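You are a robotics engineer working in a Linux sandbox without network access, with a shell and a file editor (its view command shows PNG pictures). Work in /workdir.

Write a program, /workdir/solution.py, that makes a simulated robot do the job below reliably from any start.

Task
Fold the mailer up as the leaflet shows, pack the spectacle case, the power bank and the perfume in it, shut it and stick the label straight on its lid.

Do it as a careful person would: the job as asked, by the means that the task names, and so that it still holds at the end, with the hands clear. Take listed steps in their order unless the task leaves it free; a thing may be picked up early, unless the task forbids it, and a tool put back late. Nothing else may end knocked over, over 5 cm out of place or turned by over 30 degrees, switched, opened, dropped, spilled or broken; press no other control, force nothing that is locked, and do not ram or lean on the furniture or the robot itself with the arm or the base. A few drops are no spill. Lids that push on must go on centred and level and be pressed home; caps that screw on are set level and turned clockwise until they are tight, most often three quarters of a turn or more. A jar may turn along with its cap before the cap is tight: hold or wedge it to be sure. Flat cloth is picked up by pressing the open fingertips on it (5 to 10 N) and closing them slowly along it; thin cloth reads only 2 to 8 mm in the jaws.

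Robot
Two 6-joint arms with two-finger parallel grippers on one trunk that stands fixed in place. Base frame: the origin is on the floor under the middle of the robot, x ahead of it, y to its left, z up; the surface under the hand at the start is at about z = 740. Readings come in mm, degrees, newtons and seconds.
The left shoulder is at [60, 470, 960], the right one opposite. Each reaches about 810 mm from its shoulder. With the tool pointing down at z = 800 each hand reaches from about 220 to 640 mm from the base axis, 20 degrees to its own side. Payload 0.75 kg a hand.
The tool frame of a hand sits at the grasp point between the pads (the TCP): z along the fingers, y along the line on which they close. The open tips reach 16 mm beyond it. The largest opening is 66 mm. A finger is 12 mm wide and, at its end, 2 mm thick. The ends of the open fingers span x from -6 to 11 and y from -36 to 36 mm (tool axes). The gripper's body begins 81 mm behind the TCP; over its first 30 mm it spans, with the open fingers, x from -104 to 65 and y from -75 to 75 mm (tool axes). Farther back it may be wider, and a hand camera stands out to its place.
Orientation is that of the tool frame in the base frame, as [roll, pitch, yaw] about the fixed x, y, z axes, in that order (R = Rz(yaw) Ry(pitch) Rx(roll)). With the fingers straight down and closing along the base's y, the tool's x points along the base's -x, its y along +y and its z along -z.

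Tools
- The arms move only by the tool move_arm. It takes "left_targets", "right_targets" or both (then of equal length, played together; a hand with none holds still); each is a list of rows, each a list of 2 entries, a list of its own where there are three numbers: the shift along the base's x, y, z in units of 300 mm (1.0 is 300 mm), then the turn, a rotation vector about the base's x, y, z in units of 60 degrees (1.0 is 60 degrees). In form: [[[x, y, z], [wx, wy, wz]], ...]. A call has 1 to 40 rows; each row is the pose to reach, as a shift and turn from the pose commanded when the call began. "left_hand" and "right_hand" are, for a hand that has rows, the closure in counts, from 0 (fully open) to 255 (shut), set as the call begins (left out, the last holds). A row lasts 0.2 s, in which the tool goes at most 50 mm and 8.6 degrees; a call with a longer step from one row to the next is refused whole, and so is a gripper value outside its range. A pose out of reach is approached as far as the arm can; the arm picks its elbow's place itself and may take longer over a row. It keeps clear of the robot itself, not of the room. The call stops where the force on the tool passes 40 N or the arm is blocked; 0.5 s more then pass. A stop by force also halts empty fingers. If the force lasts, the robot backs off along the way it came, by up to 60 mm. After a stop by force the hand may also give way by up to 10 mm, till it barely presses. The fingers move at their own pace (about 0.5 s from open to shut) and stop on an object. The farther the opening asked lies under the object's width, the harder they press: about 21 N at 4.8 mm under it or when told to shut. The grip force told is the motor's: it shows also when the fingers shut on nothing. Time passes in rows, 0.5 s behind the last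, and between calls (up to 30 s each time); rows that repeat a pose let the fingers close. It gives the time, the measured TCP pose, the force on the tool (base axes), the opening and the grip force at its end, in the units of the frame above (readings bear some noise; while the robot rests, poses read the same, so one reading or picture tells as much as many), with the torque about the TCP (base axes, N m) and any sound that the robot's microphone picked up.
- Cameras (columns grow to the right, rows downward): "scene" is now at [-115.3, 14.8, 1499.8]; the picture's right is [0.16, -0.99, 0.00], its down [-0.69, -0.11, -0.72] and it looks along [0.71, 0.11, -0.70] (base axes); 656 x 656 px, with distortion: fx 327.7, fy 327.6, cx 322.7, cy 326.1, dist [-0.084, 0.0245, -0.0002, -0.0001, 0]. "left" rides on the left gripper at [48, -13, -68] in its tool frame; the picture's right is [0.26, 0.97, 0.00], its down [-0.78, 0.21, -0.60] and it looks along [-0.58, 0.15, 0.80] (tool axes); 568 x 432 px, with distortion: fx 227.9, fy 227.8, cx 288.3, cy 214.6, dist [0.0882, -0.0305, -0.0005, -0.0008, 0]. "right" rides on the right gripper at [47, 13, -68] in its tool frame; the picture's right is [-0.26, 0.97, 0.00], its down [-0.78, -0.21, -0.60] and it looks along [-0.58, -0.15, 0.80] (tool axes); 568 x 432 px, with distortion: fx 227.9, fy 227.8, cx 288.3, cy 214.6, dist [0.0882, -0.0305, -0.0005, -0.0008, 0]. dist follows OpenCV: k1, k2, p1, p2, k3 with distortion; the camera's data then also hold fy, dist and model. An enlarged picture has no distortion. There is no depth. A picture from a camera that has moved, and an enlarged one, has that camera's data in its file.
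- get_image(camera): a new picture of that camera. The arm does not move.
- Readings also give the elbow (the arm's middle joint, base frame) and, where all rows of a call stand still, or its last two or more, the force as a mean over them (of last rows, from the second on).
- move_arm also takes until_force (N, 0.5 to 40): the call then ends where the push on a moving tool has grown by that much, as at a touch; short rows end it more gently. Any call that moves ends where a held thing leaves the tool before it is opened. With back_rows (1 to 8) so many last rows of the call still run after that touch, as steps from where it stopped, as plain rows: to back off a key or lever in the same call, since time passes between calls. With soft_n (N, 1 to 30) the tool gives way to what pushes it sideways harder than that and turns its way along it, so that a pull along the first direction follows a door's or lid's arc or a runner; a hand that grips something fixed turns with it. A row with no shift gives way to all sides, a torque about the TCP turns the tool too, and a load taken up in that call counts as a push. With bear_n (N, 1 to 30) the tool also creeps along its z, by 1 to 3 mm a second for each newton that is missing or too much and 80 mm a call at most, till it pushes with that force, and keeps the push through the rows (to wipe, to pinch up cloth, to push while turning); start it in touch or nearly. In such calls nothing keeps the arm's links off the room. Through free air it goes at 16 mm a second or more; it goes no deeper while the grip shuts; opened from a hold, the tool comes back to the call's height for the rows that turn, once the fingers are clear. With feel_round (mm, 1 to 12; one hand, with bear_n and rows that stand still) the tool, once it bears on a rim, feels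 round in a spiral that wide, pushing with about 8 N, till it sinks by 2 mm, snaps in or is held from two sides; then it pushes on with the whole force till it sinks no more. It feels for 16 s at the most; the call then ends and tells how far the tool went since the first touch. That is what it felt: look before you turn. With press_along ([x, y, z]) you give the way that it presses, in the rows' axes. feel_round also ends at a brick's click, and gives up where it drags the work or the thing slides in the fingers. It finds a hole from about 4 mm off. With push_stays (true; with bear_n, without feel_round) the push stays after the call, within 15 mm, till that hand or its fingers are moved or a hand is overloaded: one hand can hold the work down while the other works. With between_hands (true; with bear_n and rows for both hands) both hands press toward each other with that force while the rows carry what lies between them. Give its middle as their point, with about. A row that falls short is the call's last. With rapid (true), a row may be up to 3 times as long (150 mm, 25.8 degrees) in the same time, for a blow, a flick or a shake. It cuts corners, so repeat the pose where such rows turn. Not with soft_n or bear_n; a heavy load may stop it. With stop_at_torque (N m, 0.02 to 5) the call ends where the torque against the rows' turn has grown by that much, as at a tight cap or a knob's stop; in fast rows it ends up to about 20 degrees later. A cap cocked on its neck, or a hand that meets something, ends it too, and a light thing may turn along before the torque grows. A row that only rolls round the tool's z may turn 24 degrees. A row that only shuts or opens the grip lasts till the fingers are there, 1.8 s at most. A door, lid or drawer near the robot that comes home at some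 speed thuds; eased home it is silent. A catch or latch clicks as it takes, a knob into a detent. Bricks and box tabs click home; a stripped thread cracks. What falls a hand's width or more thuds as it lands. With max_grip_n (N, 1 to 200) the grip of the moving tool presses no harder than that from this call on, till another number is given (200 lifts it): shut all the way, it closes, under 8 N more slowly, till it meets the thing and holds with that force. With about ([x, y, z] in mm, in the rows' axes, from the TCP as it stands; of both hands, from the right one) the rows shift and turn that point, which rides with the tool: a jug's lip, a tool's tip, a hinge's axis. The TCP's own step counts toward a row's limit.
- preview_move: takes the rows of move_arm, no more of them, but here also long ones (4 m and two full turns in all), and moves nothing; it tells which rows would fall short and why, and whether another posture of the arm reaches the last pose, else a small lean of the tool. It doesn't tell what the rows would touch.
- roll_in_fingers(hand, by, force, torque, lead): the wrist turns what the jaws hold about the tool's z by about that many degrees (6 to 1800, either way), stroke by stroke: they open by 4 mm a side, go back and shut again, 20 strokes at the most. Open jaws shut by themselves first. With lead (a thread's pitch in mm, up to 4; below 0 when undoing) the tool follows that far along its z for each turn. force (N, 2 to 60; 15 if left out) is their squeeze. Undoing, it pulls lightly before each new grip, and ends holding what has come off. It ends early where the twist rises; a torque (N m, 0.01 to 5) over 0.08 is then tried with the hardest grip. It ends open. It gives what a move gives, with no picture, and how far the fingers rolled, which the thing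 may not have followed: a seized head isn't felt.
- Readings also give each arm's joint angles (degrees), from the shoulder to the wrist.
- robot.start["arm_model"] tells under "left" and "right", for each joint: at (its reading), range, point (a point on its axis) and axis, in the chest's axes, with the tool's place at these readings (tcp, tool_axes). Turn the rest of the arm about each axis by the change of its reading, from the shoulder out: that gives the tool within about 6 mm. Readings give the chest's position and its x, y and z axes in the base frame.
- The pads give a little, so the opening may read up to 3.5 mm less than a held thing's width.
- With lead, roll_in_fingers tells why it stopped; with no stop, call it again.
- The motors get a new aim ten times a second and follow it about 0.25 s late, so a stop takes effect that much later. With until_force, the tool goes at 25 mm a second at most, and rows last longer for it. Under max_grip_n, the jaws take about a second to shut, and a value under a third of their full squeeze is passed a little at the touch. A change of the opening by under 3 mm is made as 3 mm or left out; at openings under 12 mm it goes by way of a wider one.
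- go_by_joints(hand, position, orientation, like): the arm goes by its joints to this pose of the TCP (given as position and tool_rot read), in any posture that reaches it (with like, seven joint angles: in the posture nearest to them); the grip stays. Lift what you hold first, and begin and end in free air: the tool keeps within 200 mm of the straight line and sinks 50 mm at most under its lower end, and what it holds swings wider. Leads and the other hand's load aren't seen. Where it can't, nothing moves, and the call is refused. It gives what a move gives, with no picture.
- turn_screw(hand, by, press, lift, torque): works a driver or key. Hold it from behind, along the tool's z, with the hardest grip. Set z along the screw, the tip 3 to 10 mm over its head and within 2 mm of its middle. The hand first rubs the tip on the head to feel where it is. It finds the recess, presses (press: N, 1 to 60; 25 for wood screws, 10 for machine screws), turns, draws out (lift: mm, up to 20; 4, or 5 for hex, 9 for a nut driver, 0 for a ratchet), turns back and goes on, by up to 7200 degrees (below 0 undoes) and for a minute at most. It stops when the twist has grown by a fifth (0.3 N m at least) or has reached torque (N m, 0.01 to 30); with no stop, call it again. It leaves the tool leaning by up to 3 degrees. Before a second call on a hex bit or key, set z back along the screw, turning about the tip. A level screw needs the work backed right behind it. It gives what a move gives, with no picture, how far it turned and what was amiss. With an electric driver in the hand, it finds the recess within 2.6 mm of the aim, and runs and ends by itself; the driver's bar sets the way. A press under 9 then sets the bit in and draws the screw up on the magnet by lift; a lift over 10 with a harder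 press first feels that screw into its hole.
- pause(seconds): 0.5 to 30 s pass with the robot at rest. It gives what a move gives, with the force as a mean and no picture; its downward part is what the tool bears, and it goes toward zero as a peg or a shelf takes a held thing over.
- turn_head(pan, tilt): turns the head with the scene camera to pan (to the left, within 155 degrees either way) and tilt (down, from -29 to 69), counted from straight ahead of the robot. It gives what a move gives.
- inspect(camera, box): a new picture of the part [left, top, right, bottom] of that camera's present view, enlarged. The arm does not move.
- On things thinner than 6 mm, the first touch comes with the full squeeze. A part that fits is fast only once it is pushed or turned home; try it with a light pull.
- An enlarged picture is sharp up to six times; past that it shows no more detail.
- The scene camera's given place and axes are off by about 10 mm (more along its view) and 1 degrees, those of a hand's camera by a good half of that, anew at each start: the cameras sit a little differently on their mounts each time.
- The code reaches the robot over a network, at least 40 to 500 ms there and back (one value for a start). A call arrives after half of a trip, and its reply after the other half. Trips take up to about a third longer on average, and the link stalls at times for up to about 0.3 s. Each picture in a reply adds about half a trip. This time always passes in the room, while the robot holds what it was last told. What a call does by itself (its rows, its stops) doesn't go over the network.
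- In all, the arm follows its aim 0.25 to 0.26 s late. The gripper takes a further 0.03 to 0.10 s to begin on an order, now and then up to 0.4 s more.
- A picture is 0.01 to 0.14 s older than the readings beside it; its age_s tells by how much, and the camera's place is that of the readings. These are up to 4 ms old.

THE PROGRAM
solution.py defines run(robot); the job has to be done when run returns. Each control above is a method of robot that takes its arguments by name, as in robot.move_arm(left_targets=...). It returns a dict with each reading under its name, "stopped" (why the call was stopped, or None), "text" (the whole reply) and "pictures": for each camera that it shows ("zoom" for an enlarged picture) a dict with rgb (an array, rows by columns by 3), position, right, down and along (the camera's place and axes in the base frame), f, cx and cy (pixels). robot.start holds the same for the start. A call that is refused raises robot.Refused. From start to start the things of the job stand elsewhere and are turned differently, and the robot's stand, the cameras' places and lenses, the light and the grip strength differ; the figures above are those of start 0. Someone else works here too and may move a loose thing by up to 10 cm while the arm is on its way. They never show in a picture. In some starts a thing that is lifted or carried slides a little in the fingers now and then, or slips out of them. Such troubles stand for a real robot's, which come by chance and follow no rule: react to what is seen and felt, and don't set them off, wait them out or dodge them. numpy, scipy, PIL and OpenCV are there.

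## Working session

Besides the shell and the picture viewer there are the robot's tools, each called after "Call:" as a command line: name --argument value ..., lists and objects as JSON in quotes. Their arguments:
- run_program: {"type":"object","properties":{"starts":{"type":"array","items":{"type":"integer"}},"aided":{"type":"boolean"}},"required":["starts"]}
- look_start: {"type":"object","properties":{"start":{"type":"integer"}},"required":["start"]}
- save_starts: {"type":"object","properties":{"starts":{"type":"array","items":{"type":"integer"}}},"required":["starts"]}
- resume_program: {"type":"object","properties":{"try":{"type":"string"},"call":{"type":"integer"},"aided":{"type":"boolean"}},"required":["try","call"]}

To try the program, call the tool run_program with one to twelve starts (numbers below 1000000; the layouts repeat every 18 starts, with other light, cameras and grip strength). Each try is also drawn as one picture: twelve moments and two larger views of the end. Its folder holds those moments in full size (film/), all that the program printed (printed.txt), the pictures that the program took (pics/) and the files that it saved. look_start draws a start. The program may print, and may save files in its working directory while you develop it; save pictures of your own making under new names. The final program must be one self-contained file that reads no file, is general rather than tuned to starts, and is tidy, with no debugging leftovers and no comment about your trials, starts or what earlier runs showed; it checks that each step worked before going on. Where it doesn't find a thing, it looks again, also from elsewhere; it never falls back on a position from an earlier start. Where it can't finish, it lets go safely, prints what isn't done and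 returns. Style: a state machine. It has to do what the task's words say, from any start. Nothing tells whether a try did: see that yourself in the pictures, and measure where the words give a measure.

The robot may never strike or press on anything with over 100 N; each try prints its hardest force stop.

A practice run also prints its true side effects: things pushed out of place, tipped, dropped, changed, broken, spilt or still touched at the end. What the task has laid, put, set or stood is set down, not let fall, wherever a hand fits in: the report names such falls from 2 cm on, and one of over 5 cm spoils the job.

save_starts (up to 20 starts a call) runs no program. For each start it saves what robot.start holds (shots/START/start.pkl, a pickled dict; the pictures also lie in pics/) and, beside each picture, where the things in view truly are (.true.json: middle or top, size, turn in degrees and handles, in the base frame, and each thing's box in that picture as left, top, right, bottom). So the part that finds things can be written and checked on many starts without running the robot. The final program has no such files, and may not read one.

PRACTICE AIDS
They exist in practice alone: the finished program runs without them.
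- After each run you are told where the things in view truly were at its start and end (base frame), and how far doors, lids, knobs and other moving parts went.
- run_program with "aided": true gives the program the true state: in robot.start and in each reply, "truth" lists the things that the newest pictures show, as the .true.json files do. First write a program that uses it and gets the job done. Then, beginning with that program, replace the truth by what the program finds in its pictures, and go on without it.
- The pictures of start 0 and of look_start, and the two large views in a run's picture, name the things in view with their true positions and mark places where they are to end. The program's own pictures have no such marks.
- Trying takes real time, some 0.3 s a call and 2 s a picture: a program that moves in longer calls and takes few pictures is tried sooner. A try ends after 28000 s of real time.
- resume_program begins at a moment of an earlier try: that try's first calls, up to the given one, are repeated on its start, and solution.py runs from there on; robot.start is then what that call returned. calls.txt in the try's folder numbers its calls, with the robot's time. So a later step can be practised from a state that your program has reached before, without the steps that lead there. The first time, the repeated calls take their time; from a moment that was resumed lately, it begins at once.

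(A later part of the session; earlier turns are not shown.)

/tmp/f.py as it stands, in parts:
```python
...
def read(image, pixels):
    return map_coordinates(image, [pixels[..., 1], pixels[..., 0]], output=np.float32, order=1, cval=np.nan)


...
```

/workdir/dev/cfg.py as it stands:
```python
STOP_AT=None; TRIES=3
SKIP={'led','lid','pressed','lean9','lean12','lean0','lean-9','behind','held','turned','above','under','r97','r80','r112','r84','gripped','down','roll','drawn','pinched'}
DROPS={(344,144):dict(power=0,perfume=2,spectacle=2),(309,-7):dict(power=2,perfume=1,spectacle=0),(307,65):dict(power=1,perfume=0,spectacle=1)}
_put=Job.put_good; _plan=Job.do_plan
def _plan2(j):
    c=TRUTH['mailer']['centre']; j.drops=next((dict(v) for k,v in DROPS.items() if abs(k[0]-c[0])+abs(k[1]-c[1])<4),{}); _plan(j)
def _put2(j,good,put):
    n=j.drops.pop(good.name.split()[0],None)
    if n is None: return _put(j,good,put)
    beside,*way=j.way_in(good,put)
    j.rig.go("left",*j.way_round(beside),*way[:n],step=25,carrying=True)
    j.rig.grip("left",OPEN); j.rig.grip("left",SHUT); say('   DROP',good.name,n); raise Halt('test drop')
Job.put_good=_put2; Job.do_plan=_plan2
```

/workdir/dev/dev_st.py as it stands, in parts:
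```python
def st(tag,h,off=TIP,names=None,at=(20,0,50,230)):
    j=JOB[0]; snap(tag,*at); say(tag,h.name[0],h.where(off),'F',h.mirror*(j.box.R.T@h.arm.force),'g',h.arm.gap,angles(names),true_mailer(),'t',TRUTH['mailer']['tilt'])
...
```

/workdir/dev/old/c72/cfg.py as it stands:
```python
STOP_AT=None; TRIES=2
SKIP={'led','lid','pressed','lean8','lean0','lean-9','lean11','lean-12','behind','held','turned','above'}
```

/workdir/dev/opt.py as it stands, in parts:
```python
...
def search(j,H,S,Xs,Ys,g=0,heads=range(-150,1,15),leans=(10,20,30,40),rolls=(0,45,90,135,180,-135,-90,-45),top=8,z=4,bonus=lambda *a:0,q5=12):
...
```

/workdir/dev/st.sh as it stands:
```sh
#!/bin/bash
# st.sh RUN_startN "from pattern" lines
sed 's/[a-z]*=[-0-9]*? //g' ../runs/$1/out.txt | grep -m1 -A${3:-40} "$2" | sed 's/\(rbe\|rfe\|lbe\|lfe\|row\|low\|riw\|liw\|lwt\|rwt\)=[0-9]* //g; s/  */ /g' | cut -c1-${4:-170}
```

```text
truly, at the start (base frame, mm): mailer middle [301.0, 92.0, 741.0], turned -123.0 degrees; spectacle case middle [262.0, 385.0, 753.0], turned -46.0 degrees; mailer inside top [304.0, 90.0, 743.0], turned -123.0 degrees; power bank middle [494.0, 305.0, 750.0], turned 157.0 degrees; perfume middle [409.0, 396.0, 753.0], turned 144.0 degrees; label middle [434.0, -290.0, 815.0], turned -127.0 degrees; mailer left inner wall middle [409.0, 259.0, 741.0], turned to 0.0 degrees (shut 90.0, open 0.0); mailer left wall top middle [390.0, 230.0, 741.0], turned to 0.0 degrees (shut 90.0, open 0.0); mailer left front ear middle [291.0, 242.0, 741.0], turned to -0.0 degrees (shut 90.0, open 0.0); mailer left outer wall middle [371.0, 201.0, 741.0], turned to -0.0 degrees (shut 90.0, open 0.0); mailer right back ear middle [310.0, -58.0, 741.0], turned to 0.0 degrees (shut 90.0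, open 0.0); mailer right outer wall middle [230.0, -17.0, 741.0], turned to -0.0 degrees (shut 90.0, open 0.0); mailer right wall top middle [211.0, -47.0, 741.0], turned to 0.0 degrees (shut 90.0, open 0.0); mailer left back ear middle [441.0, 145.0, 741.0], turned to 0.0 degrees (shut 90.0, open 0.0); mailer back wall middle [377.0, 43.0, 741.0], turned to -0.0 degrees (shut 90.0, open 0.0); mailer right inner wall middle [193.0, -76.0, 741.0], turned to 0.0 degrees (shut 90.0, open 0.0)
truly, at the end (base frame, mm): mailer middle [373.0, 55.0, 741.0], turned -90.0 degrees; label middle [371.0, 36.0, 804.0], turned -90.0 degrees; label feeder middle [474.0, -320.0, 777.0], turned -127.0 degrees; mailer left wall top middle [373.0, 150.0, 805.0], turned to 81.1 degrees (shut 90.0, open 0.0); mailer left outer wall middle [373.0, 153.0, 773.0], turned to 89.6 degrees (shut 90.0, open 0.0); mailer left inner wall middle [373.0, 146.0, 775.0], turned to 98.1 degrees (shut 90.0, open 0.0); mailer left lid wing middle [374.0, 141.0, 779.0], turned to 91.3 degrees (shut 90.0, open 0.0); facecloth middle [303.0, 784.0, 761.0], its own corners [[317.0, 780.0, 742.0], [295.0, 687.0, 743.0], [257.0, 658.0, 744.0], [269.0, 916.0, 743.0]], 29% lying open
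truly, parts that move: mailer left inner wall turns from 90 (shut) to 0 (open) degrees: 0 at the start, 0 to 108.4 on the way, 98.1 at the end; mailer left wall top turns from 90 (shut) to 0 (open) degrees: 0 at the start, 0 to 98.1 on the way, 81.1 at the end; mailer left front ear turns from 90 (shut) to 0 (open) degrees: -0 at the start, -78.9 to 163.1 on the way, 89.5 at the end; mailer left outer wall turns from 90 (shut) to 0 (open) degrees: -0 at the start, -0 to 90.5 on the way, 89.6 at the end; mailer right back ear turns from 90 (shut) to 0 (open) degrees: 0 at the start, -1.9 to 153.8 on the way, 89.5 at the end; mailer right outer wall turns from 90 (shut) to 0 (open) degrees: -0 at the start, -3.8 to 90.4 on the way, 89.6 at the end; mailer right wall top turns from 90 (shut) to 0 (open) degrees: 0 at the start, -0.3 to 99.7 on the way, 80.2 at the end; mailer left back ear turns from 90 (shut) to 0 (open) degrees: 0 at the start, 0 to 171.9 on the way, 89.5 at the end
Could not raise the front wall: stopped in row 3 (right hand): the force on the tool passed its limit at 40 N (the readings are from after the stop); the commanded pose is now the measured one.
The mailer is folded, packed, shut and labelled.

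start 131: the program ran to its end; ended at 1057 s after 701 calls; force stops 0; side effects: none; picture: runs/106_start131/film.png
truly, at the start (base frame, mm): mailer middle [298.0, 5.0, 741.0], turned -68.0 degrees; spectacle case middle [339.0, 521.0, 753.0], turned 92.0 degrees; mailer inside top [302.0, 6.0, 743.0], turned -68.0 degrees; power bank middle [429.0, 335.0, 750.0], turned 102.0 degrees; perfume middle [271.0, 335.0, 753.0], turned -89.0 degrees; label middle [349.0, -356.0, 815.0], turned -51.0 degrees; mailer front wall middle [214.0, -28.0, 741.0], turned to 0.0 degrees (shut 90.0, open 0.0); mailer back wall middle [383.0, 38.0, 741.0], turned to -0.0 degrees (shut 90.0, open 0.0); mailer left outer wall middle [250.0, 126.0, 741.0], turned to -0.0 degrees (shut 90.0, open 0.0); mailer left front ear middle [171.0, 85.0, 741.0], turned to -0.0 degrees (shut 90.0, open 0.0); mailer left back ear middle [336.0, 150.0, 741.0], turned to 0.0 degrees (shut 90.0, open 0.0); mailer right outer wall middle [346.0, -116.0, 741.0], turned to -0.0 degrees (shut 90.0, open 0.0); mailer left wall top middle [237.0, 158.0, 741.0], turned to 0.0 degrees (shut 90.0, open 0.0); mailer right front ear middle [260.0, -141.0, 741.0], turned to -0.0 degrees (shut 90.0, open 0.0); mailer right back ear middle [426.0, -75.0, 741.0], turned to 0.0 degrees (shut 90.0, open 0.0); mailer right wall top middle [359.0, -148.0, 741.0], turned to 0.0 degrees (shut 90.0, open 0.0)
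truly, at the end (base frame, mm): mailer middle [365.0, 47.0, 741.0], turned -90.0 degrees; label middle [368.0, 31.0, 804.0], turned -90.0 degrees; label feeder middle [387.0, -324.0, 777.0], turned -51.0 degrees; mailer left wall top middle [365.0, 142.0, 805.0], turned to 82.6 degrees (shut 90.0, open 0.0); facecloth middle [303.0, 734.0, 761.0], its own corners [[317.0, 730.0, 742.0], [295.0, 637.0, 743.0], [257.0, 608.0, 744.0], [269.0, 866.0, 743.0]], 29% lying open; mailer left outer wall middle [365.0, 145.0, 773.0], turned to 89.6 degrees (shut 90.0, open 0.0); mailer left inner wall middle [365.0, 138.0, 774.0], turned to 96.7 degrees (shut 90.0, open 0.0); mailer left lid wing middle [366.0, 134.0, 779.0], turned to 89.1 degrees (shut 90.0, open 0.0); basket middle [505.0, 685.0, 756.0], turned -90.0 degrees
truly, parts that move: mailer front wall turns from 90 (shut) to 0 (open) degrees: 0 at the start, 0 to 161.2 on the way, 89.4 at the end; mailer back wall turns from 90 (shut) to 0 (open) degrees: -0 at the start, -0 to 98.9 on the way, 90.8 at the end; mailer left outer wall turns from 90 (shut) to 0 (open) degrees: -0 at the start, -0 to 90.4 on the way, 89.6 at the end; mailer left front ear turns from 90 (shut) to 0 (open) degrees: -0 at the start, -77.5 to 158.3 on the way, 89.5 at the end; mailer left back ear turns from 90 (shut) to 0 (open) degrees: 0 at the start, 0 to 167.2 on the way, 89.5 at the end; mailer right outer wall turns from 90 (shut) to 0 (open) degrees: -0 at the start, -6.3 to 90.4 on the way, 89.6 at the end; mailer left wall top turns from 90 (shut) to 0 (open) degrees: 0 at the start, 0 to 99.1 on the way, 82.6 at the end; mailer right front ear turns from 90 (shut) to 0 (open) degrees: -0 at the start, -77.5 to 158.7 on the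 way, 89.5 at the end
The mailer is folded, packed, shut and labelled.

start 132: the program ran to its end; ended at 341 s after 228 calls; force stops 0; side effects: none; picture: runs/106_start132/film.png
truly, at the start (base frame, mm): mailer middle [369.0, 126.0, 741.0], turned -71.0 degrees; spectacle case middle [462.0, 477.0, 753.0], turned -73.0 degrees; mailer inside top [373.0, 127.0, 743.0], turned -71.0 degrees; power bank middle [581.0, 508.0, 750.0], turned 36.0 degrees; perfume middle [414.0, 356.0, 753.0], turned 7.0 degrees; label middle [566.0, -286.0, 815.0], turned -59.0 degrees; mailer right front ear middle [324.0, -17.0, 741.0], turned to -0.0 degrees (shut 90.0, open 0.0); mailer left inner wall middle [306.0, 315.0, 741.0], turned to 0.0 degrees (shut 90.0, open 0.0); mailer front wall middle [284.0, 97.0, 741.0], turned to 0.0 degrees (shut 90.0, open 0.0); mailer left wall top middle [317.0, 282.0, 741.0], turned to 0.0 degrees (shut 90.0, open 0.0); mailer right outer wall middle [411.0, 3.0, 741.0], turned to -0.0 degrees (shut 90.0, open 0.0); mailer right wall top middle [422.0, -30.0, 741.0], turned to 0.0 degrees (shut 90.0, open 0.0); mailer left back ear middle [415.0, 270.0, 741.0], turned to 0.0 degrees (shut 90.0, open 0.0); mailer left outer wall middle [328.0, 249.0, 741.0], turned to -0.0 degrees (shut 90.0, open 0.0); mailer right inner wall middle [433.0, -62.0, 741.0], turned to 0.0 degrees (shut 90.0, open 0.0); mailer left lid wing middle [505.0, 288.0, 741.0], turned to 0.0 degrees (shut 90.0, open 0.0)
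truly, at the end (base frame, mm): mailer middle [422.0, 14.0, 758.0], turned -95.0 degrees; spectacle case middle [462.0, 477.0, 753.0], turned -73.0 degrees; mailer inside top [426.0, 14.0, 758.0], turned -95.0 degrees; power bank middle [581.0, 508.0, 750.0], turned 36.0 degrees; perfume middle [414.0, 356.0, 753.0], turned 7.0 degrees; label middle [566.0, -286.0, 815.0], turned -59.0 degrees; mailer left inner wall middle [438.0, 213.0, 758.0], turned to -0.0 degrees (shut 90.0, open 0.0); mailer right inner wall middle [405.0, -184.0, 758.0], turned to -0.0 degrees (shut 90.0, open 0.0); mailer left wall top middle [435.0, 179.0, 758.0], turned to 0.4 degrees (shut 90.0, open 0.0); mailer left front ear middle [368.0, 133.0, 808.0], turned to -44.5 degrees (shut 90.0, open 0.0); mailer right wall top middle [408.0, -150.0, 758.0], turned to 0.2 degrees (shut 90.0, open 0.0); mailer left outer wall middle [432.0, 144.0, 758.0], turned to 0.0 degrees (shut 90.0, open 0.0); mailer right front ear middle [350.0, -94.0, 808.0], turned to -44.5 degrees (shut 90.0, open 0.0); mailer right outer wall middle [411.0, -115.0, 758.0], turned to 0.0 degrees (shut 90.0, open 0.0); label feeder middle [609.0, -260.0, 777.0], turned -59.0 degrees; mailer left back ear middle [518.0, 128.0, 742.0], turned to -0.0 degrees (shut 90.0, open 0.0)
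truly, parts that move: mailer right front ear turns from 90 (shut) to 0 (open) degrees: -0 at the start, -78.9 to 0.3 on the way, -44.5 at the end; mailer left inner wall turns from 90 (shut) to 0 (open) degrees: 0 at the start, 0 to 0 on the way, -0 at the end; mailer front wall turns from 90 (shut) to 0 (open) degrees: 0 at the start, 0 to 161.8 on the way, 96 at the end; mailer left wall top turns from 90 (shut) to 0 (open) degrees: 0 at the start, 0 to 0.4 on the way, 0.4 at the end; mailer right outer wall turns from 90 (shut) to 0 (open) degrees: -0 at the start, -0 to -0 on the way, 0 at the end; mailer right wall top turns from 90 (shut) to 0 (open) degrees: 0 at the start, 0 to 0.2 on the way, 0.2 at the end; mailer left back ear turns from 90 (shut) to 0 (open) degrees: 0 at the start, -0.1 to 0 on the way, -0 at the end; mailer left outer wall turns from 90 (shut) to 0 (open) degrees: -0 at the start, -0 to -0 on the way, 0 at the end
Could not raise the front wall: the front crease stands at 54 degrees.
Could not raise the front wall: the front crease stands at 54 degrees.
Could not raise the front wall: the front crease stands at 54 degrees.
Stopped. Not done: raise the front wall, fold the right front ear, fold the right back ear, fold the left front ear, fold the left back ear, raise the left flap, roll the left wall, raise the right flap, roll the right wall, place the mailer, pack the power bank, pack the perfume, pack the spectacle case, fold the left wing, fold the right wing, fold the tuck, shut the lid, peel the label, lay the label, press the label on.

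start 133: the program ran to its end; ended at 1010 s after 656 calls; force stops 0; side effects: none; picture: runs/106_start133/film.png
truly, at the start (base frame, mm): mailer middle [281.0, 89.0, 741.0], turned -102.0 degrees; spectacle case middle [409.0, 370.0, 753.0], turned 28.0 degrees; mailer inside top [285.0, 88.0, 743.0], turned -102.0 degrees; power bank middle [546.0, 279.0, 750.0], turned -176.0 degrees; perfume middle [550.0, 370.0, 753.0], turned -109.0 degrees; label middle [240.0, -293.0, 815.0], turned -127.0 degrees; mailer right outer wall middle [253.0, -38.0, 741.0], turned to -0.0 degrees (shut 90.0, open 0.0); mailer right back ear middle [343.0, -49.0, 741.0], turned to 0.0 degrees (shut 90.0, open 0.0); mailer right wall top middle [246.0, -73.0, 741.0], turned to 0.0 degrees (shut 90.0, open 0.0); mailer back wall middle [369.0, 70.0, 741.0], turned to -0.0 degrees (shut 90.0, open 0.0); mailer right inner wall middle [239.0, -106.0, 741.0], turned to 0.0 degrees (shut 90.0, open 0.0); mailer right front ear middle [168.0, -11.0, 741.0], turned to -0.0 degrees (shut 90.0, open 0.0); mailer front wall middle [193.0, 108.0, 741.0], turned to 0.0 degrees (shut 90.0, open 0.0); mailer right lid wing middle [434.0, -57.0, 741.0], turned to 0.0 degrees (shut 90.0, open 0.0); mailer lid middle [456.0, 51.0, 741.0], turned to -0.0 degrees (shut 90.0, open 0.0); mailer left inner wall middle [323.0, 283.0, 741.0], turned to 0.0 degrees (shut 90.0, open 0.0)
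truly, at the end (base frame, mm): mailer middle [369.0, 55.0, 741.0], turned -91.0 degrees; label middle [370.0, 39.0, 804.0], turned 88.0 degrees; label feeder middle [279.0, -324.0, 777.0], turned -125.0 degrees; mailer left wall top middle [369.0, 151.0, 805.0], turned to 80.5 degrees (shut 90.0, open 0.0); mailer left outer wall middle [370.0, 154.0, 773.0], turned to 89.6 degrees (shut 90.0, open 0.0); mailer left inner wall middle [369.0, 147.0, 775.0], turned to 98.8 degrees (shut 90.0, open 0.0); mailer left lid wing middle [370.0, 142.0, 779.0], turned to 91.5 degrees (shut 90.0, open 0.0); facecloth middle [303.0, 784.0, 761.0], its own corners [[317.0, 780.0, 742.0], [295.0, 687.0, 743.0], [257.0, 658.0, 744.0], [269.0, 916.0, 743.0]], 29% lying open
truly, parts that move: mailer right outer wall turns from 90 (shut) to 0 (open) degrees: -0 at the start, -5.2 to 90.4 on the way, 89.6 at the end; mailer right back ear turns from 90 (shut) to 0 (open) degrees: 0 at the start, -0.8 to 158.1 on the way, 89.5 at the end; mailer right wall top turns from 90 (shut) to 0 (open) degrees: 0 at the start, -0.7 to 99.7 on the way, 80.3 at the end; mailer back wall turns from 90 (shut) to 0 (open) degrees: -0 at the start, -0 to 100.1 on the way, 90.8 at the end; mailer right inner wall turns from 90 (shut) to 0 (open) degrees: 0 at the start, -0.2 to 109.7 on the way, 98.9 at the end; mailer right front ear turns from 90 (shut) to 0 (open) degrees: -0 at the start, -78.7 to 158.4 on the way, 89.5 at the end; mailer front wall turns from 90 (shut) to 0 (open) degrees: 0 at the start, 0 to 161.5 on the way, 89.4 at the end; mailer right lid wing turns from 90 (shut) to 0 (open) degrees: 0 at the start, 0 to 172 on the way, 94.2 at the end
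The mailer is folded, packed, shut and labelled.

start 134: the program ran to its end; ended at 1081 s after 691 calls; force stops 0; side effects: none; picture: runs/106_start134/film.png
truly, at the start (base frame, mm): mailer middle [331.0, 28.0, 741.0], turned -86.0 degrees; spectacle case middle [365.0, 403.0, 753.0], turned -94.0 degrees; mailer inside top [335.0, 29.0, 743.0], turned -86.0 degrees; power bank middle [522.0, 293.0, 750.0], turned -154.0 degrees; perfume middle [411.0, 292.0, 753.0], turned -17.0 degrees; label middle [397.0, -391.0, 815.0], turned -86.0 degrees; mailer left inner wall middle [315.0, 227.0, 741.0], turned to 0.0 degrees (shut 90.0, open 0.0); mailer left wall top middle [318.0, 193.0, 741.0], turned to 0.0 degrees (shut 90.0, open 0.0); mailer right outer wall middle [341.0, -101.0, 741.0], turned to -0.0 degrees (shut 90.0, open 0.0); mailer left outer wall middle [320.0, 158.0, 741.0], turned to -0.0 degrees (shut 90.0, open 0.0); mailer right wall top middle [343.0, -136.0, 741.0], turned to 0.0 degrees (shut 90.0, open 0.0); mailer left back ear middle [410.0, 156.0, 741.0], turned to 0.0 degrees (shut 90.0, open 0.0); mailer right back ear middle [429.0, -85.0, 741.0], turned to 0.0 degrees (shut 90.0, open 0.0); mailer right front ear middle [251.0, -99.0, 741.0], turned to -0.0 degrees (shut 90.0, open 0.0); mailer right inner wall middle [346.0, -170.0, 741.0], turned to 0.0 degrees (shut 90.0, open 0.0); mailer left front ear middle [232.0, 142.0, 741.0], turned to -0.0 degrees (shut 90.0, open 0.0)
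truly, at the end (base frame, mm): mailer middle [365.0, 54.0, 741.0], turned -91.0 degrees; label middle [364.0, 37.0, 804.0], turned -91.0 degrees; label feeder middle [447.0, -388.0, 777.0], turned -86.0 degrees; mailer left wall top middle [366.0, 149.0, 805.0], turned to 81.2 degrees (shut 90.0, open 0.0); mailer left front ear middle [333.0, 150.0, 772.0], turned to 89.5 degrees (shut 90.0, open 0.0); mailer left outer wall middle [366.0, 152.0, 773.0], turned to 89.6 degrees (shut 90.0, open 0.0); mailer left inner wall middle [366.0, 145.0, 775.0], turned to 98.0 degrees (shut 90.0, open 0.0); mailer left lid wing middle [367.0, 139.0, 779.0], turned to 94.6 degrees (shut 90.0, open 0.0); facecloth middle [353.0, 734.0, 761.0], its own corners [[367.0, 730.0, 742.0], [345.0, 637.0, 743.0], [307.0, 608.0, 744.0], [319.0, 865.0, 743.0]], 29% lying open
truly, parts that move: mailer left inner wall turns from 90 (shut) to 0 (open) degrees: 0 at the start, 0 to 109.8 on the way, 98 at the end; mailer left wall top turns from 90 (shut) to 0 (open) degrees: 0 at the start, 0 to 99.1 on the way, 81.2 at the end; mailer right outer wall turns from 90 (shut) to 0 (open) degrees: -0 at the start, -3.9 to 90.4 on the way, 89.6 at the end; mailer left outer wall turns from 90 (shut) to 0 (open) degrees: -0 at the start, -0 to 90.5 on the way, 89.6 at the end; mailer right wall top turns from 90 (shut) to 0 (open) degrees: 0 at the start, -0.2 to 99.6 on the way, 80.6 at the end; mailer left back ear turns from 90 (shut) to 0 (open) degrees: 0 at the start, -0.8 to 165.5 on the way, 89.5 at the end; mailer right back ear turns from 90 (shut) to 0 (open) degrees: 0 at the start, -2.1 to 159.4 on the way, 89.5 at the end; mailer right front ear turns from 90 (shut) to 0 (open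) degrees: -0 at the start, -78.9 to 160.4 on the way, 89.5 at the end
The mailer is folded, packed, shut and labelled.

start 135: the program ran to its end; ended at 1348 s after 723 calls; force stops 0; side effects: lp bank was dropped, not set down; power bank was let fall 7 cm into its place; picture: runs/106_start135/film.png
truly, at the start (base frame, mm): mailer middle [307.0, 65.0, 741.0], turned -69.0 degrees; spectacle case middle [258.0, 424.0, 753.0], turned 137.0 degrees; mailer inside top [310.0, 66.0, 743.0], turned -69.0 degrees; power bank middle [503.0, 293.0, 750.0], turned -141.0 degrees; perfume middle [396.0, 395.0, 753.0], turned -116.0 degrees; label middle [423.0, -342.0, 815.0], turned -122.0 degrees; mailer front wall middle [222.0, 32.0, 741.0], turned to 0.0 degrees (shut 90.0, open 0.0); mailer right outer wall middle [354.0, -56.0, 741.0], turned to -0.0 degrees (shut 90.0, open 0.0); mailer right front ear middle [267.0, -80.0, 741.0], turned to -0.0 degrees (shut 90.0, open 0.0); mailer right wall top middle [366.0, -89.0, 741.0], turned to 0.0 degrees (shut 90.0, open 0.0); mailer back wall middle [391.0, 98.0, 741.0], turned to -0.0 degrees (shut 90.0, open 0.0); mailer right back ear middle [434.0, -16.0, 741.0], turned to 0.0 degrees (shut 90.0, open 0.0); mailer right inner wall middle [379.0, -121.0, 741.0], turned to 0.0 degrees (shut 90.0, open 0.0); mailer left outer wall middle [259.0, 186.0, 741.0], turned to -0.0 degrees (shut 90.0, open 0.0); mailer left back ear middle [346.0, 210.0, 741.0], turned to 0.0 degrees (shut 90.0, open 0.0); mailer left wall top middle [247.0, 219.0, 741.0], turned to 0.0 degrees (shut 90.0, open 0.0)
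truly, at the end (base frame, mm): mailer middle [352.0, 38.0, 741.0], turned -88.0 degrees; label middle [354.0, 23.0, 814.0], turned -93.0 degrees; label feeder middle [465.0, -368.0, 777.0], turned -122.0 degrees; mailer left wall top middle [350.0, 133.0, 805.0], turned to 83.2 degrees (shut 90.0, open 0.0); facecloth middle [303.0, 734.0, 761.0], its own corners [[317.0, 730.0, 742.0], [295.0, 637.0, 743.0], [257.0, 608.0, 744.0], [269.0, 866.0, 743.0]], 29% lying open; mailer left lid wing middle [347.0, 123.0, 789.0], turned to 93.7 degrees (shut 90.0, open 0.0); mailer left outer wall middle [350.0, 136.0, 773.0], turned to 89.6 degrees (shut 90.0, open 0.0); mailer left inner wall middle [350.0, 129.0, 774.0], turned to 96.1 degrees (shut 90.0, open 0.0); basket middle [505.0, 685.0, 756.0], turned -90.0 degrees
truly, parts that move: mailer front wall turns from 90 (shut) to 0 (open) degrees: 0 at the start, 0 to 161.7 on the way, 89.3 at the end; mailer right outer wall turns from 90 (shut) to 0 (open) degrees: -0 at the start, -5.7 to 90.4 on the way, 89.6 at the end; mailer right front ear turns from 90 (shut) to 0 (open) degrees: -0 at the start, -78.9 to 160.4 on the way, 89.5 at the end; mailer right wall top turns from 90 (shut) to 0 (open) degrees: 0 at the start, -0.7 to 98.3 on the way, 80.4 at the end; mailer back wall turns from 90 (shut) to 0 (open) degrees: -0 at the start, -0 to 99.5 on the way, 90.7 at the end; mailer right back ear turns from 90 (shut) to 0 (open) degrees: 0 at the start, -1.7 to 161.9 on the way, 89.5 at the end; mailer right inner wall turns from 90 (shut) to 0 (open) degrees: 0 at the start, -0.2 to 109.2 on the way, 98.8 at the end; mailer left outer wall turns from 90 (shut) to 0 (open) degrees: -0 at the start, -0.1 to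 90.4 on the way, 89.6 at the end
Could not pack the power bank: test drop.
Could not pack the perfume: test drop.
Could not pack the spectacle case: test drop.
The mailer is folded, packed, shut and labelled.
```

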